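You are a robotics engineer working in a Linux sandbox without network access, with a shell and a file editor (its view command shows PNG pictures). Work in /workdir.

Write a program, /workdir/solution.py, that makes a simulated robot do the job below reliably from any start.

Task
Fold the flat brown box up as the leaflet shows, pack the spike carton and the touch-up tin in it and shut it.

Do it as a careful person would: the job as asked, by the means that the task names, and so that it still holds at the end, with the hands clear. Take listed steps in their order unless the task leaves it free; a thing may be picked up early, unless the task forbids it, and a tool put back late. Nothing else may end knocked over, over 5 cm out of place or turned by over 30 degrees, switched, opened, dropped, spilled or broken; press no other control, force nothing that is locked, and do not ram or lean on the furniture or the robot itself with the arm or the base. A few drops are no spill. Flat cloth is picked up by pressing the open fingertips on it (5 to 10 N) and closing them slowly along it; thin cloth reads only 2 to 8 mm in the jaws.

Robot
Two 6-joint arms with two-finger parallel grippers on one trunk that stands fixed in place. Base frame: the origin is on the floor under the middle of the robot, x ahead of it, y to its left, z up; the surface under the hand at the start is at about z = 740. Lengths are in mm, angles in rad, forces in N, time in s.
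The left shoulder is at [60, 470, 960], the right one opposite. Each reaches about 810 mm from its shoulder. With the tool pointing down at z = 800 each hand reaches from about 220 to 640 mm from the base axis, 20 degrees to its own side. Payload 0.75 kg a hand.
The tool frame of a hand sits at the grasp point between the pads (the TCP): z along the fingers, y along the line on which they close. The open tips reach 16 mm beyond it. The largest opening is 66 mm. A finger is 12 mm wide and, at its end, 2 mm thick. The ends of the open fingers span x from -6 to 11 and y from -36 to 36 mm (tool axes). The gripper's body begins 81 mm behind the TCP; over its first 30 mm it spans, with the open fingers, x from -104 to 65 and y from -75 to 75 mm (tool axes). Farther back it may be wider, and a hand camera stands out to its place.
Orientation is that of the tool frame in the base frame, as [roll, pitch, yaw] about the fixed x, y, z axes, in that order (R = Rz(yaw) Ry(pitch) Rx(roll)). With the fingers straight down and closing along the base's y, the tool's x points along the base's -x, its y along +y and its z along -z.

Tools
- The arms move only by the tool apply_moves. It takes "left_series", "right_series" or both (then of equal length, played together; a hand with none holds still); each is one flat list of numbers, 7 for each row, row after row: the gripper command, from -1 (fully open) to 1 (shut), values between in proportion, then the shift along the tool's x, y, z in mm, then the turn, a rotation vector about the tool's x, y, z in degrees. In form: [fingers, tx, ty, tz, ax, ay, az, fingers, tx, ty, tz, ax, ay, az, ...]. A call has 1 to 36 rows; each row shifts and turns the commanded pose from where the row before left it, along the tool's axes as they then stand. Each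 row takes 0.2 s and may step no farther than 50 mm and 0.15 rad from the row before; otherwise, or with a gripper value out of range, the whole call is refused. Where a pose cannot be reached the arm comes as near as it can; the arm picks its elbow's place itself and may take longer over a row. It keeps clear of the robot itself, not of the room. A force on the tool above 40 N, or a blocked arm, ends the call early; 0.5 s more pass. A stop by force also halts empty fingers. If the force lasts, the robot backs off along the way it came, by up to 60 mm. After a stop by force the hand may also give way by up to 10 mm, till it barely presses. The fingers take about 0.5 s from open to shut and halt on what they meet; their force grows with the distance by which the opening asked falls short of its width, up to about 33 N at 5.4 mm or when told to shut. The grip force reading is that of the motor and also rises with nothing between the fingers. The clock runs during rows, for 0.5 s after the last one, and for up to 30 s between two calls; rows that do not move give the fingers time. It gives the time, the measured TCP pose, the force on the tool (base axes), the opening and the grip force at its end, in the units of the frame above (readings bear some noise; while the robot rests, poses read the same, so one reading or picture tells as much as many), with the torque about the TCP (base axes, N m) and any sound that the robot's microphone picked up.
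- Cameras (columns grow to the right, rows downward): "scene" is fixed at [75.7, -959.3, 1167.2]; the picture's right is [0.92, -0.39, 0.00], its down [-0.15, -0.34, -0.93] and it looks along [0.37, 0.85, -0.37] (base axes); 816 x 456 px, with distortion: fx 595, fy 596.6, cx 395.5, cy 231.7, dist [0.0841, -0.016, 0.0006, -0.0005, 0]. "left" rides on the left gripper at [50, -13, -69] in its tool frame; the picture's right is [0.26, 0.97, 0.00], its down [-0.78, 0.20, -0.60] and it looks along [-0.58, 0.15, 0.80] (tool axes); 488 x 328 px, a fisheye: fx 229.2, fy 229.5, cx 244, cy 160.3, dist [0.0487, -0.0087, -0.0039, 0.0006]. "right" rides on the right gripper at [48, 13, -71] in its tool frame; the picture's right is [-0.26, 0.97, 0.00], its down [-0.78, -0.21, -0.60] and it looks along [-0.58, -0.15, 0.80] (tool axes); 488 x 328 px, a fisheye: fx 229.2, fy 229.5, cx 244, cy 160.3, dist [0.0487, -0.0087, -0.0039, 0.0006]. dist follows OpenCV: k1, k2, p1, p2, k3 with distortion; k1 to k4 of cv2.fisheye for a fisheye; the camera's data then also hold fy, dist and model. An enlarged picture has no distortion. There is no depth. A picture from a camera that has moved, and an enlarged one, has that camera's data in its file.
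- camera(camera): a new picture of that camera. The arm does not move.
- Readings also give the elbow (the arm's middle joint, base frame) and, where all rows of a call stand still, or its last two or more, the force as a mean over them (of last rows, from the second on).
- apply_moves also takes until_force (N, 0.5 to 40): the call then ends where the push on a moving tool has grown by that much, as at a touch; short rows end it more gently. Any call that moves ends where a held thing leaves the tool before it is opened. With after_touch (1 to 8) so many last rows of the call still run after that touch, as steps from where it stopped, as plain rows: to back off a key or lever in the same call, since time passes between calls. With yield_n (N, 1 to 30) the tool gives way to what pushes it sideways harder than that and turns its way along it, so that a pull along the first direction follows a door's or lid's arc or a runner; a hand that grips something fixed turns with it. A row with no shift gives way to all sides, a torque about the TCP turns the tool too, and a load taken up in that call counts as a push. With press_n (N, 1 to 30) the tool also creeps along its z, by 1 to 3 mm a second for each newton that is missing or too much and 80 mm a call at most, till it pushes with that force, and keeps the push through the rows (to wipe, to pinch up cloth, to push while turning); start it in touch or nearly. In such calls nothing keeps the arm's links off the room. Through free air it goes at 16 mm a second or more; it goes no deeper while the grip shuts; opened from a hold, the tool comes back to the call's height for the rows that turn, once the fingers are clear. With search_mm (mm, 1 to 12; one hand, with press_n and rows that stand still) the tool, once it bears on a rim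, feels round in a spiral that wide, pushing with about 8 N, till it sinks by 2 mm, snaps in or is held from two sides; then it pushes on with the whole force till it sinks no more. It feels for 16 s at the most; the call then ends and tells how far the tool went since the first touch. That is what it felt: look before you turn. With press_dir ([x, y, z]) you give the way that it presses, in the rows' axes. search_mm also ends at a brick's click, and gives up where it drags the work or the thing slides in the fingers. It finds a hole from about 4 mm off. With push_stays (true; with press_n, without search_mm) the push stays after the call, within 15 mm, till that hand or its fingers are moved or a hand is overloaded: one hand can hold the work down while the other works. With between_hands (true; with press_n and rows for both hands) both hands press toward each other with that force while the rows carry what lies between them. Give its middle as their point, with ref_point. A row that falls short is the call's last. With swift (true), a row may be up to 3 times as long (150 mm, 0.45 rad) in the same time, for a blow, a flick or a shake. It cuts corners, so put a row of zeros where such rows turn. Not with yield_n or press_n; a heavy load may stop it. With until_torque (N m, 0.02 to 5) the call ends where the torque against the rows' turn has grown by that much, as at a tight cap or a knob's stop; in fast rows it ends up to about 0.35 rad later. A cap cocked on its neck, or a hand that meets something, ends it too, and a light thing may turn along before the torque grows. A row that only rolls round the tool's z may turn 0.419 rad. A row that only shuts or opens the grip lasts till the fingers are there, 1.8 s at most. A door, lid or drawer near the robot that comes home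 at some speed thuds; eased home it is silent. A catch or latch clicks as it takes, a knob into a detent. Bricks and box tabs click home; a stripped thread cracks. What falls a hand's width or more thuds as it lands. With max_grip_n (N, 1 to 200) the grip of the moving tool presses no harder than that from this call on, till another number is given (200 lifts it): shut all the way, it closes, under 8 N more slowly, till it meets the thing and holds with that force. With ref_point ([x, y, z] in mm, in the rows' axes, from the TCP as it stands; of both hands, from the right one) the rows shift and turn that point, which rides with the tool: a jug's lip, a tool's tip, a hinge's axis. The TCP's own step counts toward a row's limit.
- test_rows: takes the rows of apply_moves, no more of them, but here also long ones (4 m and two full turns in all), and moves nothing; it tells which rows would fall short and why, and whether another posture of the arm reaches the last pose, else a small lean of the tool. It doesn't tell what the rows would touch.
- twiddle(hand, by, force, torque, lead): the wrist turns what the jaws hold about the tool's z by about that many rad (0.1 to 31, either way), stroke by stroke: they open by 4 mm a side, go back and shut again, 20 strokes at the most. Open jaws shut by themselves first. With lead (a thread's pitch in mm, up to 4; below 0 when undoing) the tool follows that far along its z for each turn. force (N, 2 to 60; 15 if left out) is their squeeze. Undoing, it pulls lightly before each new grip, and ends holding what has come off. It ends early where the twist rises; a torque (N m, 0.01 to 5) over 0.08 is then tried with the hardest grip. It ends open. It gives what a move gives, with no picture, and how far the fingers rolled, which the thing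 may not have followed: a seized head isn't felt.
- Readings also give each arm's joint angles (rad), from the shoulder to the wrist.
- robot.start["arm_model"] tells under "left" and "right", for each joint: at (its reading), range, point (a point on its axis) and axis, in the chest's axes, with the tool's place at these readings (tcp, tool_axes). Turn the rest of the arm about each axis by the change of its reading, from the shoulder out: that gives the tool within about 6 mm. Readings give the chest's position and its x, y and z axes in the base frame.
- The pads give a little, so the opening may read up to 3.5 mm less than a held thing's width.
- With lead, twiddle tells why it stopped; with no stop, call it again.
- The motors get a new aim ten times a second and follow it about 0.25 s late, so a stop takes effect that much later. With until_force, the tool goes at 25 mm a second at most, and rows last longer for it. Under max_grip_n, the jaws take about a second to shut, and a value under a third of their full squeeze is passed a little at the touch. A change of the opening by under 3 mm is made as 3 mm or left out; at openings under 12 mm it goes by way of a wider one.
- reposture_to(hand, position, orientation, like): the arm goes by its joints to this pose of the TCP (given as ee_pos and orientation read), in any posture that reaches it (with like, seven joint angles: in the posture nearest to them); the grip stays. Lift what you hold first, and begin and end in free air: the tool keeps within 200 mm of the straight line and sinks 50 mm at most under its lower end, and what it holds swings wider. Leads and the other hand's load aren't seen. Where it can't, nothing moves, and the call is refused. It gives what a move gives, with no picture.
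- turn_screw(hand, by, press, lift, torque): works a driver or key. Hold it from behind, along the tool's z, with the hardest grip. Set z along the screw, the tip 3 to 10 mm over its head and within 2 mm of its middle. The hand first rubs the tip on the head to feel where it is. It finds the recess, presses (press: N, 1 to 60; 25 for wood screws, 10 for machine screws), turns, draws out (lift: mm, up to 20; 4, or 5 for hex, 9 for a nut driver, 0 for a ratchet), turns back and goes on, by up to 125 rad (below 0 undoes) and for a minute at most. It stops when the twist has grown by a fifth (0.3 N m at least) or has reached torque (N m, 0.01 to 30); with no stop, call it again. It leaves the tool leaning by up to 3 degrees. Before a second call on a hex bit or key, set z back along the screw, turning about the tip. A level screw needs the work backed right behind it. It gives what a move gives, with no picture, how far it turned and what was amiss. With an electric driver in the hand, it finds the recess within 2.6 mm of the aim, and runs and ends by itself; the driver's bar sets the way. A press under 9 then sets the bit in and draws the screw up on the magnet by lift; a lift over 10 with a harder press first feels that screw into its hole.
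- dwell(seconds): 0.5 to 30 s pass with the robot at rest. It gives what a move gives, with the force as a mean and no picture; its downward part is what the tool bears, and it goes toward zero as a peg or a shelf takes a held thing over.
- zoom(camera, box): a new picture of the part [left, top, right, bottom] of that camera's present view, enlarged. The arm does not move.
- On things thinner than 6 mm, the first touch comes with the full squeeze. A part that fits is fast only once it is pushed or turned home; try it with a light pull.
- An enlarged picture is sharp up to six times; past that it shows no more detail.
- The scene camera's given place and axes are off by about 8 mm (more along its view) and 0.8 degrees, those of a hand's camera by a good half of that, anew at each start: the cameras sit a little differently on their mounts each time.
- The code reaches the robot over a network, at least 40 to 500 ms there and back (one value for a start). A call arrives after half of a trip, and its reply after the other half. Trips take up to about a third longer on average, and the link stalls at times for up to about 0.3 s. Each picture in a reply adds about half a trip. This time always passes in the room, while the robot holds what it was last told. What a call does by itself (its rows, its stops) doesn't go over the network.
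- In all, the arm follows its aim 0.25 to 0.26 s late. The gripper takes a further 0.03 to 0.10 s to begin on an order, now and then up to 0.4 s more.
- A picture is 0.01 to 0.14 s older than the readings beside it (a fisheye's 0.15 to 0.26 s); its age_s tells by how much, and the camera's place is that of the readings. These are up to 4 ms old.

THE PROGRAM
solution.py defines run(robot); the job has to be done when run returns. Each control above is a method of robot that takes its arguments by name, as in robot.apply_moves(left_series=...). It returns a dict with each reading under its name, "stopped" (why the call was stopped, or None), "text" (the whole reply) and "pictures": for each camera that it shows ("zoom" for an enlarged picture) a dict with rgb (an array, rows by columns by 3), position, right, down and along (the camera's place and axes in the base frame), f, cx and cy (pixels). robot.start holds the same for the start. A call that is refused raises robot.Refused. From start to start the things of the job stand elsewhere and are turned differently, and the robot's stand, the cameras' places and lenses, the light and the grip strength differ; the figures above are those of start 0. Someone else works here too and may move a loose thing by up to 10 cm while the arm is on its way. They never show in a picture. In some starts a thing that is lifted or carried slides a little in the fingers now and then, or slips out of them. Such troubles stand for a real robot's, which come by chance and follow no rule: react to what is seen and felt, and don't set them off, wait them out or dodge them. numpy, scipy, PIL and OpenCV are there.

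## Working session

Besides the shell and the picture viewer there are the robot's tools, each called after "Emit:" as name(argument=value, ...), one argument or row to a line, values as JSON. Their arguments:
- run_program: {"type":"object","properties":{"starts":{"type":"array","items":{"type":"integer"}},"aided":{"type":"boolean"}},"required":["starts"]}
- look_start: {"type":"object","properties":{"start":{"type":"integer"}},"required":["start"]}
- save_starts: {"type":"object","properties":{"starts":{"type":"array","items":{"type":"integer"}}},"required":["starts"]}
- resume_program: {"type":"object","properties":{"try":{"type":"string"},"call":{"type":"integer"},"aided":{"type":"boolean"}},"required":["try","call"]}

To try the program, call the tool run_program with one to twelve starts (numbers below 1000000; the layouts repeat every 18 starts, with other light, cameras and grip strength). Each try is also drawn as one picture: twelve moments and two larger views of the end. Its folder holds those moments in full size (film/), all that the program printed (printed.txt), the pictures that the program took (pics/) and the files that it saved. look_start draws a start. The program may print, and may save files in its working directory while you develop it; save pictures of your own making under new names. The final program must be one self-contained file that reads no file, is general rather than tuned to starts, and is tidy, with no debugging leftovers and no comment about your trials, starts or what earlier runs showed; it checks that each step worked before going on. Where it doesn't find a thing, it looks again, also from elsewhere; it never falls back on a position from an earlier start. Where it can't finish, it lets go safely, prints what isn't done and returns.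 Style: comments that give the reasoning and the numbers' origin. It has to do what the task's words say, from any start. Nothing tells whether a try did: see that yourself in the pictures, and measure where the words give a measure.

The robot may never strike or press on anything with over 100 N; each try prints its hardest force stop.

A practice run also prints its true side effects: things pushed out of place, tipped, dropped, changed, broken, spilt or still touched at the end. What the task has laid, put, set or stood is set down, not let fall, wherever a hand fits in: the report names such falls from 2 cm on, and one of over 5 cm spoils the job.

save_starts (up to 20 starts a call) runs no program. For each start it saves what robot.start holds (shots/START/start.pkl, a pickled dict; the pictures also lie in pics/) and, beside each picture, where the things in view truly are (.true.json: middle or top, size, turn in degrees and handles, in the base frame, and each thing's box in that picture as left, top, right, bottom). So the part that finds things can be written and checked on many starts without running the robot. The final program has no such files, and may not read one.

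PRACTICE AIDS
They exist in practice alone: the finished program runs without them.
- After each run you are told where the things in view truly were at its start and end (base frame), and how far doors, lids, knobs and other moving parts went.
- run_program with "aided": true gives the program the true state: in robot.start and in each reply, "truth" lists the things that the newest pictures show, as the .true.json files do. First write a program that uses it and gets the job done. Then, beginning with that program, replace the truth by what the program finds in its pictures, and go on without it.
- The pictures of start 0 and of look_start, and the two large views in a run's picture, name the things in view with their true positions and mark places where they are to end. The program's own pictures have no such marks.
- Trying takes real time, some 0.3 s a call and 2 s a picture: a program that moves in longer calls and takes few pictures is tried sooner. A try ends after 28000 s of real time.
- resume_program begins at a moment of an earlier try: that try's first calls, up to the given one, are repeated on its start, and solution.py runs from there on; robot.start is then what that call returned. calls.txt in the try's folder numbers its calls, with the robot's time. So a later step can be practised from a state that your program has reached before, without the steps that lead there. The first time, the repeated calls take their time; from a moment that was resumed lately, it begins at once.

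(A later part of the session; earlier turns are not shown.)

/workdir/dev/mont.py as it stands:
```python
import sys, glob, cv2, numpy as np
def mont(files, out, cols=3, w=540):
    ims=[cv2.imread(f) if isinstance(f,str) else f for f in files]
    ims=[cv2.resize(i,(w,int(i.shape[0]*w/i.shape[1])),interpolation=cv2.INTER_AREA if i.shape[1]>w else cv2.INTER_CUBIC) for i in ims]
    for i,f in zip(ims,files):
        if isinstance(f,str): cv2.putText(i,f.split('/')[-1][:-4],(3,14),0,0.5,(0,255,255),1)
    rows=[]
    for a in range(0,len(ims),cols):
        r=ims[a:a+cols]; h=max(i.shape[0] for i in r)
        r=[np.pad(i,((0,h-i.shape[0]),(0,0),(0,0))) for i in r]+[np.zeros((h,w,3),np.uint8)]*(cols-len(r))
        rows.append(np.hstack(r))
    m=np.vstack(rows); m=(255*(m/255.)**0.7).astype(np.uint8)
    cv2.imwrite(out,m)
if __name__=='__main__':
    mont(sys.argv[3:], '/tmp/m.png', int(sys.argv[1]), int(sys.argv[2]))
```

```bash
cd /workdir; cat src/d_blank.py src/e_vision.py dev/vlib.py dev/x1.py
```

```text
# ---------------------------------------------------------------- the box
# Box frame: origin under the middle of the floor, y toward the lid, z up. The outlines are those of
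# the flat blank, measured in rectified pictures; the card is 3 mm thick and bends about its middle.

CARD = 3.0
HALF_W, HALF_D, WALL = 86.5, 81.5, 53.0         # floor's half width and half depth, walls' height
LID_AT, FLAP_AT, WING_AT = 134.6, 287.5, 82.0   # creases of lid, flap and wings
EAR_AT = 78.3


def mirrored(outline):
    return [(-x, y) for x, y in outline][::-1]


def whole(half):
    return half + mirrored(half)


def make_panels():
    """name: (parent, point on the crease, direction away from the crease, outline)"""
    panels = {
        'floor': (None, (0, 0), (0, 1), whole([(HALF_W, -HALF_D), (HALF_W, HALF_D)])),
        'front': ('floor', (0, -HALF_D), (0, -1), whole([(HALF_W, -134.6), (HALF_W, -HALF_D)])),
        'top': ('front', (0, -134.6), (0, -1), whole([(81.5, -141.5), (81.5, -134.6)])),
        'inner': ('top', (0, -141.5), (0, -1), whole([(79.5, -191), (81.5, -141.5)])),
        'back': ('floor', (0, HALF_D), (0, 1), whole([(HALF_W, HALF_D), (HALF_W, LID_AT)])),
        'lid': ('back', (0, LID_AT), (0, 1), whole([(82.5, LID_AT), (82.5, FLAP_AT)])),
        'flap': ('lid', (0, FLAP_AT), (0, 1), whole([(78, FLAP_AT), (66, 333.5)]))}
    side = [(HALF_W, -EAR_AT), (139.5, -EAR_AT), (139.5, EAR_AT), (HALF_W, EAR_AT)]
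    ear = [(89, EAR_AT), (137, EAR_AT), (137, 118), (127, 136.5), (89, 136.5)]
    wing = [(WING_AT, 141), (92, 142), (104, 151), (114, 163), (128.5, 190), (128.5, 264), (WING_AT, 281)]
    for sign, tag, flip in ((1, '+', list), (-1, '-', mirrored)):
        panels['side' + tag] = ('floor', (sign * HALF_W, 0), (sign, 0), flip(side))
        panels['front ear' + tag] = ('side' + tag, (sign * 113, -EAR_AT), (0, -1), flip([(x, -y) for x, y in ear]))
        panels['back ear' + tag] = ('side' + tag, (sign * 113, EAR_AT), (0, 1), flip(ear))
        panels['wing' + tag] = ('lid', (sign * WING_AT, 227), (sign, 0), flip(wing))
    return panels


PANELS = make_panels()


def placed(angles):
    """Where each panel's flat coordinates lie in the box frame at these fold angles.

    'tray' is the angle by which the floor is tipped up about its back crease."""
    out = {'floor': about(np.array([0, HALF_D, CARD / 2]), rot([-1, 0, 0], angles.get('tray', 0)))}
    for name, (parent, crease, away, _) in PANELS.items():
        if parent:
            R = rot([away[1], -away[0], 0], angles.get(name, 0))
            out[name] = out[parent] @ about(np.array([*crease, CARD / 2]), R)
    return out


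def rim(outline, step):
    """Points along an outline, each with the outline's direction there."""
    corners = np.array(outline, float)
    points, ways = [], []
    for a, b in zip(corners, np.roll(corners, -1, 0)):
        n = int(np.linalg.norm(b - a) / step) + 1
        points += [a + (b - a) * (i + 0.5) / n for i in range(n)]
        ways += [unit(b - a)] * n
    return np.pad(points, ((0, 0), (0, 1))), np.pad(ways, ((0, 0), (0, 1)))


def spread(outline, step):
    """Points all over a panel, in the middle of the card."""
    corners = np.array(outline, np.float32)
    (x0, y0), (x1, y1) = corners.min(0), corners.max(0)
    inner = [(x, y) for x in np.arange(x0 + step, x1 - step / 2, step) for y in np.arange(y0 + step, y1 - step / 2, step)
             if cv2.pointPolygonTest(corners, (x, y), False) > 0]
    flat = np.vstack([corners, rim(outline, step)[0][:, :2], np.reshape(inner, (-1, 2))])
    return np.c_[flat, np.full(len(flat), CARD / 2)]


SPREAD = {name: spread(panel[3], 12) for name, panel in PANELS.items()}
RIMS = {name: rim(panel[3], 6) for name, panel in PANELS.items()}


def card(B, angles, skip=(), above=6):
    """Points of the card (base frame) that stand higher than `above` over the table."""
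    where = placed(angles)
    points = np.vstack([xf(where[name], SPREAD[name]) for name in PANELS if name not in skip])
    return xf(B, points[points[:, 2] > above])


# ---------------------------------------------------------------- seeing

CARD_TINT = 0.45                # log(red / blue) of the card, over that of the bench


def pick(image, uv):
    """Image values at pixel positions of any shape; 0 outside."""
    flat = np.ascontiguousarray(uv, np.float32).reshape(-1, 2)
    rows = np.pad(flat, ((0, -len(flat) % 512), (0, 0))).reshape(-1, 512, 2)
    values = cv2.remap(image, rows, None, cv2.INTER_LINEAR)
    return values.reshape(-1, *image.shape[2:])[:len(flat)].reshape(*uv.shape[:-1], *image.shape[2:])


class View:
    """One picture, with a correction (shift, turn about `pivot`) of where its camera is said to be."""

    def __init__(self, name, picture, pivot, fix, doubt, bench=None):
        self.name, self.lens, self.pivot = name, picture, np.asarray(pivot, float)
        self.T = pose(np.column_stack([picture[k] for k in ('right', 'down', 'along')]), picture['position'])
        self.prior, self.fix, self.doubt = np.array(fix, float), np.array(fix, float), np.array(doubt, float)
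        rgb = cv2.GaussianBlur(picture['rgb'].astype(np.float32), (0, 0), 0.7) + 2
        self.size = rgb.shape[:2]
        tint, light = np.log(rgb[..., 0] / rgb[..., 2]), np.log(rgb.mean(2))
        self.bench = self.bench_colour(tint, light) if bench is None else bench
        self.tint, self.light = (tint - self.bench[0]) / CARD_TINT, light - self.bench[1]
        # The robot is nearly black and hides what is behind it; thin dark lines are the card's cut edges.
        dark = cv2.morphologyEx((self.light < -0.85).astype(np.uint8), cv2.MORPH_OPEN, np.ones((5, 5), np.uint8))
        self.known = 1 - cv2.dilate(dark, np.ones((5, 5), np.uint8)).astype(np.float32)
        self.card = np.clip(self.tint, 0, 1)
        self.vote = (2 * self.card - 1) * self.known

    def bench_colour(self, tint, light):
        """The bench is the least red of the large, bright areas in front of the robot."""
        grid = np.stack(np.meshgrid(np.arange(220, 640, 8), np.arange(-380, 200, 8), [TABLE]), -1).reshape(-1, 3)
        uv = self.project(grid)
        uv = uv[((uv > 2) & (uv < np.array(self.size[::-1]) - 3)).all(1)]
        tints, lights = pick(tint, uv), pick(light, uv)
        bright = lights > np.percentile(lights, 80) - 0.6
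        grey = bright & (np.abs(tints - np.percentile(tints[bright], 15)) < 0.1)
        return np.median(tints[grey]), np.median(lights[grey])

    def camera(self, fix=None):
        fix = self.fix if fix is None else fix
        return moved(about(self.pivot, turned(fix[3:])), fix[:3]) @ self.T

    def project(self, points, fix=None):
        x, y, z = np.moveaxis(xf(inv(self.camera(fix)), points), -1, 0)
        lens, k = self.lens, self.lens.get('dist')
        if lens.get('model') == 'fisheye':
            r = np.hypot(x, y) + 1e-9
            t = np.minimum(np.arctan2(r, z), 1.6)
            t2 = t * t
            scale = t * (1 + t2 * (k[0] + t2 * (k[1] + t2 * (k[2] + t2 * k[3])))) / r
            x, y = x * scale, y * scale
        else:
            x, y = x / np.maximum(z, 1), y / np.maximum(z, 1)
            if k is not None:
                r2 = np.minimum(x * x + y * y, 1.5)
                scale = 1 + r2 * (k[0] + r2 * (k[1] + r2 * k[4]))
                x, y = (x * scale + 2 * k[2] * x * y + k[3] * (r2 + 2 * x * x),
                        y * scale + k[2] * (r2 + 2 * y * y) + 2 * k[3] * x * y)
        return np.stack([lens['cx'] + lens['f'] * x, lens['cy'] + lens.get('fy', lens['f']) * y], -1)

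    def cover(self, B, where):
        """The pixels that the card would cover."""
        mask = np.zeros(self.size, np.uint8)
        for name, panel in PANELS.items():
            points = xf(B @ where[name], RINGS[name])
            low, high = (np.clip(16 * self.project(points + z * (B @ where[name])[:3, 2]), -1e5, 1e5) for z in (0, CARD))
            for ring in (low, (low + high) / 2, high):
                cv2.fillPoly(mask, [ring.astype(np.int32)], 1, shift=4)
        return mask.astype(np.float32)

    def outline(self, B, where):
        """Points of the card's silhouette (box frame), where they show, and the outward normals there."""
        low = np.vstack([xf(where[name], RIMS[name][0]) for name in PANELS])
        thick = np.vstack([np.tile(CARD * where[name][:3, 2], (len(RIMS[name][0]), 1)) for name in PANELS])
        way = np.vstack([RIMS[name][1] @ where[name][:3, :3].T for name in PANELS])
        a, b, c = (self.project(xf(B, p)) for p in (low, low + thick, low + way))
        scale = np.linalg.norm(c - a, axis=1, keepdims=True) + 1e-9
        normal = (c - a)[:, ::-1] * [1, -1] / scale
        mask, found = self.cover(B, where), []
        for n in (normal, -normal):
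            outer = (((b - a) * n).sum(1) > 0)[:, None]
            uv = np.where(outer, b, a)
            free = pick(mask, uv[:, None] + n[:, None] * np.array([2.0, 4.0, 6.0])[:, None]).max(1) < 0.3
            good = free & (pick(mask, uv - n) > 0.5)
            found.append(np.hstack([low + outer * thick, uv, n, scale])[good])
        found = np.vstack(found)
        return found[:, :3], found[:, 3:5], found[:, 5:7], found[:, 7]

    def edges(self, uv, normal, reach):
        """Along each normal: how far off the step from card to bench lies, if there is one, and if it could show."""
        steps = np.arange(-reach - 4, reach + 5)
        line = uv[:, None] + normal[:, None] * steps[:, None]
        values, known = pick(self.card, line), pick(self.known, line)
        n = 2 * reach + 3
        drop = sum(values[:, 3 - i:3 - i + n] - values[:, 3 + i:3 + i + n] for i in (1, 2, 3)) / 3
        clear = np.min([known[:, i:i + n] for i in range(7)], 0) > 0.5
        rank = np.where(clear, drop * (1 - 0.4 * (steps[3:-3] / reach) ** 2), 0)[:, 1:-1]
        rows, best = np.arange(len(uv)), rank.argmax(1) + 1
        before, peak, after = (drop[rows, best + i] for i in (-1, 0, 1))
        fine = np.clip(0.5 * (before - after) / np.minimum(before - 2 * peak + after, -1e-3), -1, 1)
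        return steps[3:-3][best] + fine, clear[rows, best] & (peak > 0.35), clear[:, reach + 1]


RINGS = {name: np.pad(np.vstack([np.linspace(a, b, int(np.hypot(*np.subtract(a, b)) / 15) + 2)[:-1]
                                 for a, b in zip(panel[3], panel[3][1:] + panel[3][:1])]), ((0, 0), (0, 1)))
         for name, panel in PANELS.items()}


def fit_box(views, place, doubt, angles, reaches=(26, 18, 12, 8, 5, 4)):
    """Moves the box (x, y, yaw) and corrects the cameras until the silhouettes agree.

    Robust least squares on the distances from the model's outline to the card's edge in the pictures.
    Returns the place and, for each view, the share of the outline that was found and its point count."""
    where = placed(angles)
    prior = np.concatenate([place] + [v.prior for v in views])
    stiff = 1 / np.concatenate([doubt] + [v.doubt for v in views]) ** 2
    x = np.concatenate([place] + [v.fix for v in views]).astype(float)
    for reach in reaches:
        seen, quality = [], []
        for v in views:
            points, uv, normal, scale = v.outline(on_table(*x[:3]), where)
            off, found, could = v.edges(uv, normal, reach) if len(uv) else (np.zeros(0), np.zeros(0, bool), np.zeros(0, bool))
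            # An edge is good to about a pixel and a millimetre; neighbours share their errors, hence the factor.
            seen.append((points[found], normal[found], (uv * normal).sum(1)[found] + off[found], 1.5 * (0.7 + scale[found])))
            quality.append(((found & (np.abs(off) < 1.5 + 1.5 * scale)).sum() / max(could.sum(), 1), could.sum()))
        for _ in range(3):
            H, g = np.diag(stiff), stiff * (prior - x)
            for i, (v, (points, normal, target, sigma)) in enumerate(zip(views, seen)):
                own = np.r_[0:3, 3 + 6 * i:9 + 6 * i]
                if len(points):
                    tries = x[own] + np.vstack([np.zeros(9), 0.01 * np.eye(9)])
                    at = np.array([(v.project(xf(on_table(*t[:3]), points), t[3:]) * normal).sum(1) for t in tries])
                    J, miss = (at[1:] - at[0]) / 0.01, target - at[0]
                    weight = 1 / (sigma ** 2 * (1 + (miss / (0.25 * reach)) ** 2) * max(1, reach / 6) ** 2)
                    H[np.ix_(own, own)] += (J * weight) @ J.T
                    g[own] += J @ (weight * miss)
            x += np.linalg.solve(H, g)
            for i, v in enumerate(views):
                v.fix = x[3 + 6 * i:9 + 6 * i].copy()
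    return x[:3], quality


def search_box(views, angles, xs, ys, yaws):
    """The place on this grid at which the card shows inside the model's outline and none around it."""
    where = placed(angles)
    inside = np.vstack([xf(where[name], SPREAD[name]) for name in PANELS])[::9]
    flat = xf(on_table(0, 0, 0), card(np.eye(4), angles, above=-9))[:, :2]
    around = np.stack(np.meshgrid(np.arange(-180, 181, 22), np.arange(-235, 380, 22)), -1).reshape(-1, 2)
    gap = cdist(around, flat).min(1)
    around = np.pad(around[(gap > 14) & (gap < 42)], ((0, 0), (0, 1)))
    points = np.vstack([inside, around])
    weight = np.r_[np.full(len(inside), 1 / len(inside)), np.full(len(around), -1 / len(around))]
    shifts = np.stack(np.meshgrid(xs, ys, [0]), -1).reshape(-1, 1, 3)
    scores = np.array([sum(pick(v.vote, v.project(shifts + xf(on_table(0, 0, yaw), points))) @ weight for v in views)
                       for yaw in yaws])
    i, j = np.unravel_index(scores.argmax(), scores.shape)
    return np.array([*shifts[j, 0, :2], yaws[i]])

import sys, json, os, glob, pickle, time
sys.path.insert(0,'/workdir/dev')
from mont import mont
for f_ in sorted(glob.glob('/workdir/src/[a-h]_*.py')): exec(compile(open(f_).read(), f_, 'exec'))
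np.set_printoptions(precision=1, suppress=True, linewidth=200)
def start(i):
    st=pickle.load(open(f'/workdir/shots/{i}/start.pkl','rb')); T={}
    for f in glob.glob(f'/workdir/shots/{i}/pics/*.true.json'):
        T.update({t['name']:t for t in json.load(open(f))['things']})
    return st,T
def draw(v,B,ang,k=1):
    im=cv2.resize(v.lens['rgb'][...,::-1],None,fx=k,fy=k,interpolation=cv2.INTER_CUBIC)
    P,uv,n,sc=v.outline(B,placed(ang))
    if len(uv):
        off,found,could=v.edges(uv,n,4)
        for p,f,c in zip(uv,found,could):
            cv2.circle(im,tuple(int(16*((x+.5)*k-.5)) for x in np.clip(p,-999,9999)),20,(0,255,0) if f else (0,0,255) if c else (255,128,0),-1,cv2.LINE_AA,4)
    return im
import pickle
def run(robot):
    A = Arms(robot); out = []; T = {}
    for t in robot.start['truth']: T[t['name']] = t
    b = T['flat brown box']; B = on_table(*b['centre'][:2], b['yaw'])
    park = lambda h: tip_pose([370, 330 if h == 'left' else -330, TABLE + 200], lean([1, 0], 5), [140 if h == 'left' else -140, 310, 0])
    rng = np.random.default_rng(1)
    A.go({h: park(h) for h in HANDS}, swing=True)
    for h in HANDS:
        k = 0; Ts = []
        while len(Ts) < 14:
            p = xf(B, [rng.uniform(-100, 100), rng.uniform(-150, 280), rng.uniform(60, 160)])
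            z = lean(cs(rng.uniform(0, 360)), rng.choice([0, 12, 25, 38])); P = tip_pose(p, z, [*cs(rng.uniform(0, 360)), 0])
            if ease(h, P) > 10 and 300 < p[0] < 500 and 280 < (p - 200 * z)[0] < 520 and abs(p[1]) < 220 and (p - 200 * z)[1] * (1 if h == 'left' else -1) > -100: Ts.append(P)
        for P in sorted(Ts, key=lambda P: joints(h, P)[5]):
            A.go({h: [rise(A.aim(h), 30), rise(P, 30), P]}, swing=True, hold=1, step=40)
            r = robot.camera(camera=h)
            out.append((h, A.read(h), r['pictures'][h], A.reply.get(h + '_joint angles'), [t for t in r['truth'] if t['name'] == 'flat brown box']))
        A.go({h: [rise(A.aim(h), 30), park(h)]}, swing=True, step=40)
    pickle.dump((b, out), open('data.pkl', 'wb'))
```

```bash
cd /workdir; cat dev/job.py dev/geo.py
```

```text
UPV = np.array([0, 0, 1.])
def rise(T, dz): return moved(T, [0, 0, dz])
def jaws(w): return 1 - 2 * w / 66
def width(g): return 33 * (1 - g)
def cs(deg): return np.cos(np.radians(deg)), np.sin(np.radians(deg))
class Trouble(Exception): pass
def clear(S, pts):
    return (cdist(S[:, :3], pts) - S[:, 3:]).min() if len(pts) else 99.0
LEANS = [(0, 0)] + [(t, a) for t in (12, 24, 36, 44) for a in range(0, 360, 30)]
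def give(h, T, F):
    """how far the soft arm gives way under the force F at its fingertip"""
    J = jac(h, joints(h, T), TIP)[:3]
    return np.linalg.norm(J @ (J.T @ F / STIFF)) / 1000
def poker(h, tips, swept=None, pts=(), floor=-1e9, leans=LEANS, skip=0):
    """best fixed orientation for a shut hand whose tip has to visit these points"""
    best = (floor, None); tips = np.array(tips, float)
    for tilt, az in leans:
        z = lean(cs(az), tilt); plain = frame(z, np.cross(tips[0] - SH[h], -UPV))
        if min(ease(h, pose(plain, p - TIP * z)) for p in tips) - tilt / 12 < best[0]: continue
        for r in range(0, 360, 30):
            R = plain @ rot(UPV, r); Ts = [pose(R, p - TIP * z) for p in tips]; cost = tilt / 12 + min(r, 360 - r) / 90
            m = min(min(ease(h, T) for T in Ts), 35)
            if m - cost < best[0]: continue
            S = [body(h, T, 0) for T in Ts]; m = min(m, min(room(k) for k in S))
            if swept is not None and m - cost > best[0]: m = min(m, min(gap(k, u) for k, u in zip(S, swept)) - 10)
            if m - cost > best[0]: m = min([m] + [clear(k[skip:], u) + 12 for k, u in zip(S, pts)])
            if m - cost > best[0]: best = (m - cost, R)
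    return best
class Job:
    def __init__(s, robot, state=None):
        s.A = Arms(robot, state); s.look()
    def look(s):
        s.B = s.A.box(); s.ang = true_angles(s.A)
    def at(s, x, y, z=0): return xf(s.B, [x, y, z])
    def tip(s, h): return xf(s.A.at(h), [0, 0, TIP])
    def err(s, h): return s.tip(h) - xf(s.A.aim[h], [0, 0, TIP])
    def go(s, **kw):
        why = s.A.go(**kw)
        if why: raise Trouble(why)
    # ---- planning
    def pair(s, options, spots, pts, load=None):
        """options: (cost, key poses with openings, anything). Picks hand, option and the other hand's hold."""
        ranked = []
        for cost, keys, what in options:
            for h in SIDES:
                m = min(min(ease(h, T) for T, w in keys), 35)
                if np.abs(np.diff([ik(h, T)[4] for T, w in keys])).max() > 150: continue
                if m > -10 and load is not None: m = min(m, 72 - give(h, keys[0][0], load))
                if m < -10: continue
                S = [body(h, T, w) for T, w in keys]
                ranked.append((min(m, min(room(k) for k in S)) - cost, h, np.vstack(S), what))
        ranked.sort(key=lambda c: -c[0]); best = (-15, None)
        for m, h, S, what in ranked[:12]:
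            if m <= best[0]: break
            for cost, p in spots(what):
                k, R = poker(OTHER[h], [p], [S], [pts], best[0] + cost)
                if R is not None and min(m, k - cost) > best[0]: best = (min(m, k - cost), (h, what, pose(R, p - TIP * R[:, 2])))
        return best
    def free(s, path, pts):
        """least clearance along a list of {hand: pose} moved through in joint space"""
        worst = 99; w = {h: width(s.A.grip[h]) for h in SIDES}
        for a, b in zip(path, path[1:]):
            Q = {h: (joints(h, a[h]), joints(h, b[h])) for h in SIDES}
            for t in np.linspace(0, 1, 9)[1:]:
                S = {h: body(h, fk(h, Q[h][0] + t * (Q[h][1] - Q[h][0])), w[h]) for h in SIDES}
                worst = min(worst, gap(*S.values()) - 5, *[min(room(k), clear(k, pts), k[0, 2] - TABLE - 30) for h, k in S.items() if a[h] is not b[h]])
        return worst
    def park(s, h, high=150):
        y = 330 if h == 'left' else -330
        return tip_pose([370, y, TABLE + high], lean([1, 0], 5), [-y + SH[h][1], 310, 0])
    def travel(s, goal, grips={}):
        """lifts the hands, swings them over their goals and lowers them onto these"""
        A = s.A; pts = card(s.B, s.ang); top = max(pts[:, 2].max() if len(pts) else 0, TABLE + 25) + 30
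        over = lambda T: rise(T, max(0, top + TIP + 14 - T[2, 3]))
        a = {h: over(A.aim[h]) if h in goal else A.aim[h] for h in SIDES}; b = {h: over(goal[h]) if h in goal else a[h] for h in SIDES}
        s.go(**{h: a[h] for h in goal}, push={h: [0, 0, 0] for h in goal}, step=20)
        A.grip.update(grips)
        P = {h: over(s.park(h)) if h in goal else a[h] for h in SIDES}; mix = lambda l, r: {'left': l['left'], 'right': r['right']}
        ways = [[a, b], [a, mix(b, a), b], [a, mix(a, b), b], [a, mix(P, a), mix(P, b), b], [a, mix(a, P), mix(b, P), b], [a, P, b]]
        best = (-1e9, None)
        for way in ways:
            m = s.free(way, pts)
            if m > best[0]: best = (m, way)
            if m > 8: break
        if best[0] < 5: log('   tight travel %.0f' % best[0])
        s.go(**{h: [w[h] for w in best[1][1:]] for h in goal}, swing=True, step=40)
        s.go(**goal, step=20, learn=True)
    # ---- steps
    def across(s, name, u, side, flip):
        """poses of an open hand whose outer finger works across the crease of this panel"""
        par, H, d, _ = PANELS[name]; d = np.array([*d, 0.]); F = s.B @ placed(s.ang)[par]
        F = pose(s.B[:3, :3], [*xf(F, [*H, 0])[:2], TABLE]); a = np.cross(d, UPV)
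        def L(out, z, tilt=12, w=66, skew=0 if name == 'front' else 11):
            Rs = rot(d, side)
            return F @ finger(u * a + out * d + [0, 0, z], Rs @ lean(-d[:2], tilt), d + np.sign(side) * cs(skew)[1] * a, flip, w)
        L.d = F[:3, :3] @ d; L.spot = lambda back, aside=0: xf(F, (u + aside) * a - back * d + [0, 0, 3]); L.name = (u, side, flip)
        return L
    def plan_fold(s, name):
        R = DEPTH[name[:4]]; options = []
        for u in (-20, 0, 20) if name[0] == 'w' else (-36, 0, 36):
            for side in (-24, -12, 0, 12, 24):
                for flip in (1, -1):
                    L = s.across(name, u, side, flip)
                    options.append((abs(side) / 5, [(L(R + 10, 0), 66), (L(0.6 * R, 0.8 * R), 66), (L(-10, 0.8 * R, 22, 45), 45), (L(-0.6 * R, 0.4 * R, 30, 25), 25)], L))
        pts = np.vstack([card(s.B, {**s.ang, name: t}) for t in (90, 135)])
        return s.pair(options, lambda L: [(0, L.spot(80)), (1, L.spot(100)), (3, L.spot(95, 15)), (3, L.spot(95, -15))], pts, 15 * L.d)
    def hold(s, o, N):
        s.go(**{o: s.A.aim[o]}, press=3, along=-UPV, hold=6)
        s.go(**{o: [s.A.aim[o]] * 6}, press=N, along=-UPV, hold=6)
    def release(s, o):
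        A = s.A
        s.go(**{o: [A.aim[o]] * 2}, push={o: A.load[o] * UPV})
        s.go(**{o: [rise(A.aim[o], k) for k in (1, 2, 3, 4, 6, 8)]}, push={o: [0, 0, 0]})
        s.go(**{o: rise(A.aim[o], 30)}, step=10, learn=True)
    def grab_edge(s, h, L, R, Hd, F, down):
        """holder down, the worker's outer finger slid along the table onto the edge"""
        o = OTHER[h]; A = s.A
        s.travel({h: L(R + 12, 18), o: rise(Hd, 22)}, {h: -1, o: 1})
        s.hold(o, down)
        level = lambda: s.tip(h)[2] - xf(L(R, 0), [0, 0, TIP])[2]
        s.go(**{h: A.aim[h]}, press=4, along=-UPV, hold=12); z = level(); log('   table at %.1f' % z)
        s.go(**{h: rise(L(R - 1, 0), z)}, press=3, along=-UPV, push={h: -0.45 * F * L.d}, step=1.5, hold=2); A.rep('edge')
        z = level(); M = lambda *k, **kw: rise(L(*k, **kw), z); log('   table at %.1f' % z)
        s.go(**{h: M(R - 3, 0), o: A.aim[o]}, push={h: -F * L.d, o: A.load[o] + 0.5 * F * L.d}, step=0.5, hold=1)
        return M
    def fold(s, name, station, F=15, over=((12, 4), (18, 32)), peak=135):
        A = s.A; R = DEPTH[name[:4]]; m, plan = s.ready(lambda: s.plan_fold(name), station, 7)
        h, L, Hd = plan; o = OTHER[h]; d = L.d; log('== fold', name, 'margin %.0f' % m, h, L.name)
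        M = s.grab_edge(h, L, R, Hd, F, 24); A.rep('push')
        arc = lambda t, r, lead=0, **k: M(r * cs(t)[0], r * cs(t)[1] + lead, **k)
        c, n = cs(35)
        s.go(**{h: [arc(t, R - k, 2) for t, k in ((2, 4), (5, 5), (8, 6), (11, 7), (14, 8), (17, 9), (20, 9), (24, 9), (28, 9), (33, 9), (39, 8), (46, 6))]}, push={h: -F * (c * d + n * UPV) + 5 * UPV}, step=2.6, hold=3); A.rep('lifted', [h])
        s.go(**{h: arc(50, R + 2, 4)}, push={h: -2 * d}, step=2)
        s.go(**{h: M(R + 14, 30)}, push={h: [0, 0, 0]}, step=10, learn=True)
        s.go(**{h: M(R + 10, 5)}, step=10); A.rep('set', [h])
        if A.T[TRUE[name]]['now'] < 7: raise Trouble('slipped')
        r = R - 14
        s.go(**{h: [arc(t, r) for t in range(15, 76, 10)]}, push={h: -4 * d}, step=10)
        ws = [(t, float(np.interp(t, [85, 125], [66, 25]))) for t in range(85, peak + 1, 10)]
        K = lambda t, w: (arc(t, r, tilt=np.interp(t, [75, 135], [12, 30]), w=w), jaws(w))
        s.go(**{h: [K(*k) for k in ws]}, push={h: 5 * unit(-UPV - d)}, step=10, hold=0 if over else 18); A.rep('135', [h])
        for N, rows in over:
            s.go(**{h: [A.aim[h]] * 3}, press=N, along=-UPV - 0.5 * d, hold=rows); A.rep('over %d' % N, [h])
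        s.go(**{h: [K(*k) for k in ws[:0:-1]]}, push={h: [0, 0, 0]}, step=5)
        s.go(**{h: [(M(26, r + 4), -1), M(36, r + 4), M(36, 75)]}, step=10, learn=True)
        s.release(o); A.rep('rest', [h])
        s.look()
    def plan_ear(s, name):
        sx = 1 if name[-1] == 'R' else -1; sy = -1 if name[0] == 'f' else 1; options = []
        for flip in (1, -1):
            def P(t, inward=0, flip=flip):
                c, n = cs(t); u = np.array([-sx * n, sy * c, 0]); c, n = cs(max(t, -6)); across = np.array([sx * c, sy * n, 0])
                return s.B @ tip_pose([sx * (86.5 - inward), sy * 78.3, 24] + 34 * u, -UPV, flip * across)
            options.append((0, [(P(t), 20) for t in (-27, 30, 65, 100, 141)], P))
        spots = [(0, s.at(-sx * 25, -sy * 40, 3)), (1, s.at(0, -sy * 55, 3)), (2, s.at(-sx * 25, -sy * 60, 3))]
        return s.pair(options, lambda P: spots, card(s.B, s.ang, skip=[name]))
    def ear(s, name, station):
        A = s.A; m, plan = s.ready(lambda: s.plan_ear(name), station, 8)
        h, P, Hd = plan; o = OTHER[h]; log('== ear', name, 'margin %.0f' % m, h)
        s.travel({h: P(-27), o: rise(Hd, 22)}, {h: -1, o: 1}); s.hold(o, 20)
        s.go(**{h: [(P(-18), jaws(30)), (P(-6), 1)]}, hold=2); A.rep('grip %.1f' % A.r[h + '_gripper_width'])
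        s.go(**{h: [P(t, 3 * (t > 60)) for t in range(1, 142, 7)]}, turn=8, hold=22); A.rep('over', [h])
        s.go(**{h: [P(t, 6) for t in range(134, 83, -7)] + [jaws(26)]}, turn=8, hold=2)
        s.release(o); A.rep('rest', []); s.look()
    def plan_front(s):
        options = []
        for u in (-10, 0, 10):
            for side in (-20, -10, 0, 10, 20):
                for flip in (1, -1):
                    L = s.across('front', u, side, flip)
                    keys = [(121, 0, 22, 66), (81, 50, 22, 66), (124, 6, 30, 66), (33, 52, 24, 60), (-30, 57, 20, 45), (85, 105, 40, 50), (90, 37, 40, 50), (7, 37, 40, 50), (2, 10, 0, 30)]
                    options.append((abs(side) / 4 + abs(u) / 4, [(L(*k), k[3]) for k in keys], L))
        pts = card(s.B, {**s.ang, 'front': 90})
        return s.pair(options, lambda L: [(0, L.spot(100)), (1, L.spot(100, 30)), (1, L.spot(100, -30))], pts)
    def steps(s, h, tag, way, **kw):
        for w in way: s.go(**{h: [w]}, **kw); s.A.rep(tag, [h])
    def front(s, station):
        A = s.A; m, plan = s.ready(s.plan_front, station, 8)
        h, L, Hd = plan; o = OTHER[h]; d = L.d; log('== front', 'margin %.0f' % m, h, L.name)
        s.travel({h: L(119, 18, 22), o: rise(Hd, 22)}, {h: -1, o: 1})
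        s.hold(o, 22)
        s.go(**{h: A.aim[h]}, press=4, along=-UPV, hold=12); z = s.tip(h)[2] - xf(L(107, 0, 22), [0, 0, TIP])[2]
        M = lambda *k, **kw: rise(L(*k, **kw), z); log('   table at %.1f' % z)
        K = lambda *keys: [(M(*k), jaws(k[3])) for k in keys]
        s.go(**{h: M(106, 0, 22)}, press=3, along=-UPV, push={h: -2 * d}, step=1.5, hold=2); A.rep('edge')
        s.go(**{h: A.aim[h]}, press=5, along=-d, hold=4); A.rep('push')
        s.go(**{h: rise(A.aim[h], 68)}, press=5, along=-d, push={h: 2 * UPV}, step=2); A.rep('lift', [h])
        s.go(**{h: A.aim[h]}, press=5, along=-d, hold=14); A.rep('held', [h])
        s.go(**{h: [M(104, 50, 22), M(120, 30, 22), M(124, 6, 30)]}, push={h: [0, 0, 0]}, step=12); A.rep('set', [h])
        if A.T['inner wall']['centre'][2] < 746: raise Trouble('slipped')
        s.steps(h, 'up', K((100, 6, 30, 66), (84, 10, 30, 66), (68, 19, 30, 66), (50, 32, 28, 66), (33, 52, 24, 60), (20, 72, 22, 50), (4, 80, 20, 45)), push={h: -3 * d}, step=6)
        s.steps(h, 'break', K((-6, 80, 20, 45), (-14, 77, 20, 45), (-22, 72, 20, 45)), push={h: -7 * d - 3 * UPV}, step=4)
        s.steps(h, 'break', K((-28, 64, 20, 45), (-30, 57, 20, 45)), push={h: -2 * d - 8 * UPV}, step=4, hold=6)
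        look(A, s.at(0, -60, 40), 110)
        s.steps(h, 'back', K((-20, 56, 20, 45), (-10, 56, 20, 45)), push={h: 2 * d - 8 * UPV}, step=4, hold=6)
        s.go(**{h: [M(0, 75, 20, 45), M(25, 95, 20, 45), M(25, 115, 20, 45), M(85, 105, 40, 50), (M(95, 60, 40, 50), jaws(50)), M(90, 37, 40, 50)]}, push={h: [0, 0, 0]}, step=14); A.rep('back', [h])
        A.save('s3'); s.roll(h, M, d)
    def roll(s, h, M, d):
        A = s.A; K = lambda *keys: [(M(*k), jaws(k[3])) for k in keys]
        s.steps(h, 'roll', K(*[(k, 37, 40, 50) for k in (50, 30, 18, 9)]), push={h: -3 * d - 1 * UPV}, step=6)
        s.steps(h, 'tilt', K((7, 34, 30, 50), (6, 31, 20, 50)), push={h: -2 * d - 4 * UPV}, step=4, turn=4)
        s.steps(h, 'down', K((4, 26, 12, 42), (3, 18, 5, 36), (3, 8, 0, 32), (3, 6, 0, 24), (2, 6, 0, 16)), push={h: -1 * d - 5 * UPV}, step=3, turn=4)
        s.go(**{h: [1]}, push={h: -2 * d}, hold=6); A.rep('shut %.1f' % A.r[h + '_gripper_width'], [h])
        look(A, s.at(0, -60, 40), 110)
        s.go(**{h: [jaws(40)]}, push={h: [0, 0, 0]}, hold=3); A.rep('open', [h])
        A.save('s4')
        s.look()
    def slide(s, x, y, yaw, about=0):
        """presses on the blank with both hands and takes its point (0, about) to x, y"""
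        A = s.A; to = box_pose(x, y, yaw + (0 if s.B[0, 0] > 0 else 180)) @ pose(np.eye(3), [0, -about, 0])
        mid = pose(np.eye(3), [0, 70, 0]); at = lambda t: between(s.B @ mid, to @ mid, t) @ inv(mid)
        Bs = [at(t) for t in (0, 0.5, 1)]; best = (-15, None)
        a, b = ('right', 'left') if s.B[0, 0] > 0 else ('left', 'right')
        ys = [(u, v) for u in (-110, -30, 20) for v in (110, 170, 230) if 190 < v - u < 290 and (u > -80 or s.ang.get('front', 0) < 5)]
        for choice in [{a: u, b: v} for u, v in ys] + [{h: u} for h in SIDES for u in (0, 200)]:
            got = {}; m = 35 if len(choice) == 2 else -2; S = None
            for h, p in choice.items():
                tips = [xf(B, [0, p, 3]) for B in Bs]; k, R = poker(h, tips, S, [card(B, s.ang) for B in Bs], best[0])
                m = min(m, k)
                if R is None or m <= best[0]: break
                got[h] = (p, R); S = [body(h, pose(R, t - TIP * R[:, 2]), 0) for t in tips]
            else: best = (m, got)
        if not best[1]: raise Trouble('cannot slide')
        got = best[1]; log('== slide', I(to[:2, 3]), 'margin %.0f' % best[0], {h: g[0] for h, g in got.items()})
        P = lambda h, B: pose(got[h][1], xf(B, [0, got[h][0], 3]) - TIP * got[h][1][:, 2])
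        s.travel({h: rise(P(h, s.B), 22) if h in got else s.park(h) for h in SIDES}, {h: 1 for h in got})
        s.go(**{h: rise(P(h, s.B), 12) for h in got}, step=5)
        s.go(**{h: A.aim[h] for h in got}, press=3, hold=5)
        s.go(**{h: [A.aim[h]] * 3 for h in got}, press=PRESS, hold=4)
        off = {h: s.err(h) * [1, 1, 0] + (A.aim[h] - P(h, s.B))[:3, 3] for h in got}
        way = lambda h: P(h, to)[:3, 3] - P(h, s.B)[:3, 3]
        s.go(**{h: [moved(P(h, at(t)), off[h]) for t in np.linspace(0, 1, 6)[1:]] for h in got}, push={h: 3 * unit(way(h) + 1e-6) for h in got}, step=8, press=PRESS)
        lag = {h: -s.err(h) * [1, 1, 0] for h in got}
        if max(np.linalg.norm(v) for v in lag.values()) > 4: s.go(**{h: moved(A.aim[h], lag[h]) for h in got}, step=4, hold=2, press=PRESS)
        here = {h: moved(A.aim[h], s.err(h)) for h in got}
        s.go(**{h: [rise(here[h], k) for k in (2, 4, 8)] for h in got}, push={h: [0, 0, 0] for h in got}, step=14)
        s.go(**{h: rise(here[h], 40) for h in got}, step=14, learn=True); A.rep('slid', [])
        s.look()
    def ready(s, plan, station, need=3):
        """slides the blank to the station unless the step is in easy reach where it lies"""
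        got = plan()
        for _ in range(3):
            x, y, yaw, about = station; R = s.B[:3, :3] * np.sign(s.B[0, 0])
            there = np.linalg.norm(s.at(0, about)[:2] - (x, y)) < 7 and abs(np.degrees(np.arctan2(R[1, 0], R[0, 0])) - yaw) < 2.5
            if got[0] >= need or there: break
            s.slide(*station); got = plan()
        if not got[1]: raise Trouble('out of reach')
        return got
PRESS = 8
DEPTH = {'side': 53, 'wing': 46.5, 'flap': 46}
def box_pose(x, y, yaw): return pose(rot(UPV, yaw), [x, y, TABLE])
def lid_at(s, back, lid=0): return s.B @ placed({'back': back, 'lid': lid})['lid']
def plan_raise(s):
    options = []; pts = card(s.B, s.ang, skip=['wingL', 'wingR'])
    for sx in (1, -1):
        for tilt in (20, 30, 40):
            for flip in (1, -1):
                G = tip_pose([sx * 78, 210, 22], lean([0, -1], tilt), [flip, 0, 0])
                if min(clear(body(h, s.B @ G, 66), pts) for h in SIDES) > 6: options.append((0, [(lid_at(s, t) @ G, w) for t, w in ((0, 66), (25, 0), (50, 66))], (G, sx, tilt, flip)))
    pts = np.vstack([card(s.B, {**s.ang, 'back': 90, 'lid': t}) for t in (0, 20)])
    return s.pair(options, lambda w: [(0, s.at(0, 10, 3)), (1, s.at(0, -5, 3)), (1, s.at(-25 * w[1], 10, 3))], pts)
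def shover(s, h, states, others=None):
    """orientation and tip path for a shut hand that pushes the lid from behind through these (back, lid) angles"""
    best = (-1e9, None)
    for u in (0, -35, 35):
        tips = [xf(lid_at(s, b, l), [u, r, -1]) for b, l, r in states]
        for tilt in (35, 45, 55):
            for yaw in (0, -20, 20):
                z = s.B[:3, :3] @ rot(UPV, yaw) @ lean([0, -1], tilt)
                for r in (0, 90, 180, 270):
                    R = frame(z, s.B[:3, 0]) @ rot(UPV, r); m = 35
                    for p, (b, l, _) in zip(tips, states):
                        T = pose(R, p - TIP * z); S = body(h, T, 0)
                        m = min(m, ease(h, T), room(S), clear(S[NF:], card(s.B, {**s.ang, 'back': b, 'lid': l})) + 10)
                    m -= abs(u) / 20 + abs(yaw) / 10 + abs(tilt - 50) / 5
                    if m > best[0]: best = (m, (R, u, tilt, yaw, r))
    return best
# panel: parent, point on the hinge, outward direction when flat, outline (flat blank, mm)
def mirrored(P): return [(-x, y) for x, y in P][::-1]
def both(P): return P + mirrored(P)
PANELS = {'floor': (None, (0, 0), (0, 1), both([(86.5, -81.5), (86.5, 81.5)])),
          'front': ('floor', (0, -81.5), (0, -1), both([(86.5, -134.6), (86.5, -81.5)])),
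          'top': ('front', (0, -134.6), (0, -1), both([(81.5, -141.5), (81.5, -134.6)])),
          'inner': ('top', (0, -141.5), (0, -1), both([(79.5, -189), (81.5, -141.5)])),
          'back': ('floor', (0, 81.5), (0, 1), both([(86.5, 81.5), (86.5, 134.6)])),
          'lid': ('back', (0, 134.6), (0, 1), both([(82.5, 134.6), (82.5, 287.5)])),
          'flap': ('lid', (0, 287.5), (0, 1), both([(78, 287.5), (66, 333.5)]))}
for s_, n_ in ((1, 'R'), (-1, 'L')):
    m_ = (lambda P: P) if s_ > 0 else mirrored
    PANELS['side' + n_] = ('floor', (86.5 * s_, 0), (s_, 0), m_([(86.5, -78.3), (139.5, -78.3), (139.5, 78.3), (86.5, 78.3)]))
    PANELS['fear' + n_] = ('side' + n_, (113 * s_, -78.3), (0, -1), m_([(89, -136.5), (127, -136.5), (137, -118), (137, -78.3), (89, -78.3)]))
    PANELS['bear' + n_] = ('side' + n_, (113 * s_, 78.3), (0, 1), m_([(89, 78.3), (137, 78.3), (137, 118), (127, 136.5), (89, 136.5)]))
    PANELS['wing' + n_] = ('lid', (82 * s_, 227), (s_, 0), m_([(82, 141), (92, 142), (104, 151), (114, 163), (128.5, 190), (128.5, 264), (82, 281)]))
TRUE = {'front': 'front wall', 'top': 'wall top', 'inner': 'inner wall', 'back': 'back wall', 'lid': 'lid', 'flap': 'lid flap',
        'sideR': 'right side', 'sideL': 'left side', 'fearR': 'right front ear', 'fearL': 'left front ear',
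        'bearR': 'right back ear', 'bearL': 'left back ear', 'wingR': 'right lid wing', 'wingL': 'left lid wing'}
MID = 1.5
def placed(ang):
    """box-frame transform of each panel's flat coordinates for the given fold angles"""
    R = rot([-1, 0, 0], ang.get('tray', 0)); h = np.array([0, 81.5, MID])
    out = {'floor': pose(R, h - R @ h)}
    for n, (par, h, d, _) in PANELS.items():
        if par:
            R = rot([d[1], -d[0], 0], ang.get(n, 0)); h = np.array([*h, MID])
            out[n] = out[par] @ pose(R, h - R @ h)
    return out
def fill(P, step):
    P = np.array(P, float); pts = []
    for a, b in zip(P, np.roll(P, -1, 0)):
        pts += list(np.linspace(a, b, int(np.linalg.norm(b - a) / step) + 2)[:-1])
    lo, hi = P.min(0), P.max(0)
    for x in np.arange(lo[0] + step, hi[0] - step / 2, step):
        for y in np.arange(lo[1] + step, hi[1] - step / 2, step):
            if cv2.pointPolygonTest(P.astype(np.float32), (x, y), False) > 0: pts.append((x, y))
    return np.c_[np.array(pts), np.full(len(pts), MID)]
CLOUD = {n: fill(p[3], 12) for n, p in PANELS.items()}
def card(B, ang, skip=()):
    Ts = placed(ang); P = np.vstack([xf(Ts[n], CLOUD[n]) for n in PANELS if n not in skip])
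    return xf(B, P[P[:, 2] > 6])
def balls(w):
    """the hand as spheres (x, y, z, radius; tool frame) at opening w: fingers first, then the body"""
    f = [(2, 2, 12, 5), (2, 4, 2, 7), (1, 8, -12, 10), (7, 13, -32, 12), (-7, 13, -32, 12), (14, 15, -55, 14), (-14, 15, -55, 14), (16, 18, -75, 16), (-16, 18, -75, 16)]
    f = [(x, s * (y + w / 2), z, r) for s in (1, -1) for x, y, z, r in f]
    b = [(x, y, -97, 18) for x in (-12, 12) for y in (-58, -30, 0, 30, 58)]
    b += [(56, 0, -74, 24), (40, 0, -100, 22), (-80, 0, -112, 30), (-50, 0, -115, 28), (0, 0, -130, 44), (0, 0, -165, 42), (0, 0, -200, 44)]
    return np.array(f + b, float)
NF = 18
def body(h, T, w):
    S = balls(w); P = xf(T, S[:, :3]); q = joints(h, T)
    az, e = np.radians([q[0], q[1] - q[2]]); fx = np.array([np.cos(e) * np.cos(az), np.cos(e) * np.sin(az), np.sin(e)])
    return np.r_[np.c_[P, S[:, 3]], [[*(P[-1] - k * fx), 36] for k in (50, 100, 150, 200)]]
def gap(S, U):
    return (cdist(S[:, :3], U[:, :3]) - S[:, 3:] - U[:, 3]).min()
def ease(h, T):
    """how far (about mm) the pose is from the arm's limits"""
    az, d, roll, pitch, spin = ik(h, T)
    return min(595 - d, 6 * (joints(h, T)[1] - 11), d - 180, 2 * (pitch - 18), 2 * (120 - pitch), 2 * (110 - abs(roll)), 2 * (165 - abs(spin)))
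def room(S):
    """clearance of the hand's body from the table, the robot's base plate and the leaflet"""
    b = S[NF:]
    plate = np.hypot(np.maximum(S[:, 0] - 177, 0), np.maximum(S[:, 2] - 835, 0)) - S[:, 3]
    return min((b[:, 2] - b[:, 3] - TABLE).min(), plate.min(), (650 + 0.3 * (S[:, 2] - TABLE) - S[:, 0] - S[:, 3]).min())
def finger(p, z, out, flip, w=66):
    """pose with the tip of the finger on the side `out` at p"""
    R = frame(z, flip * np.asarray(out, float))
    return pose(R, np.asarray(p, float) - TIP * R[:, 2] - flip * w / 2 * R[:, 1] - 2 * R[:, 0])
OTHER = {'left': 'right', 'right': 'left'}
def true_angles(A):
    return {'tray': A.T['flat brown box']['tilt'], **{n: A.T[t]['now'] for n, t in TRUE.items() if t in A.T and 'now' in A.T[t]}}
```

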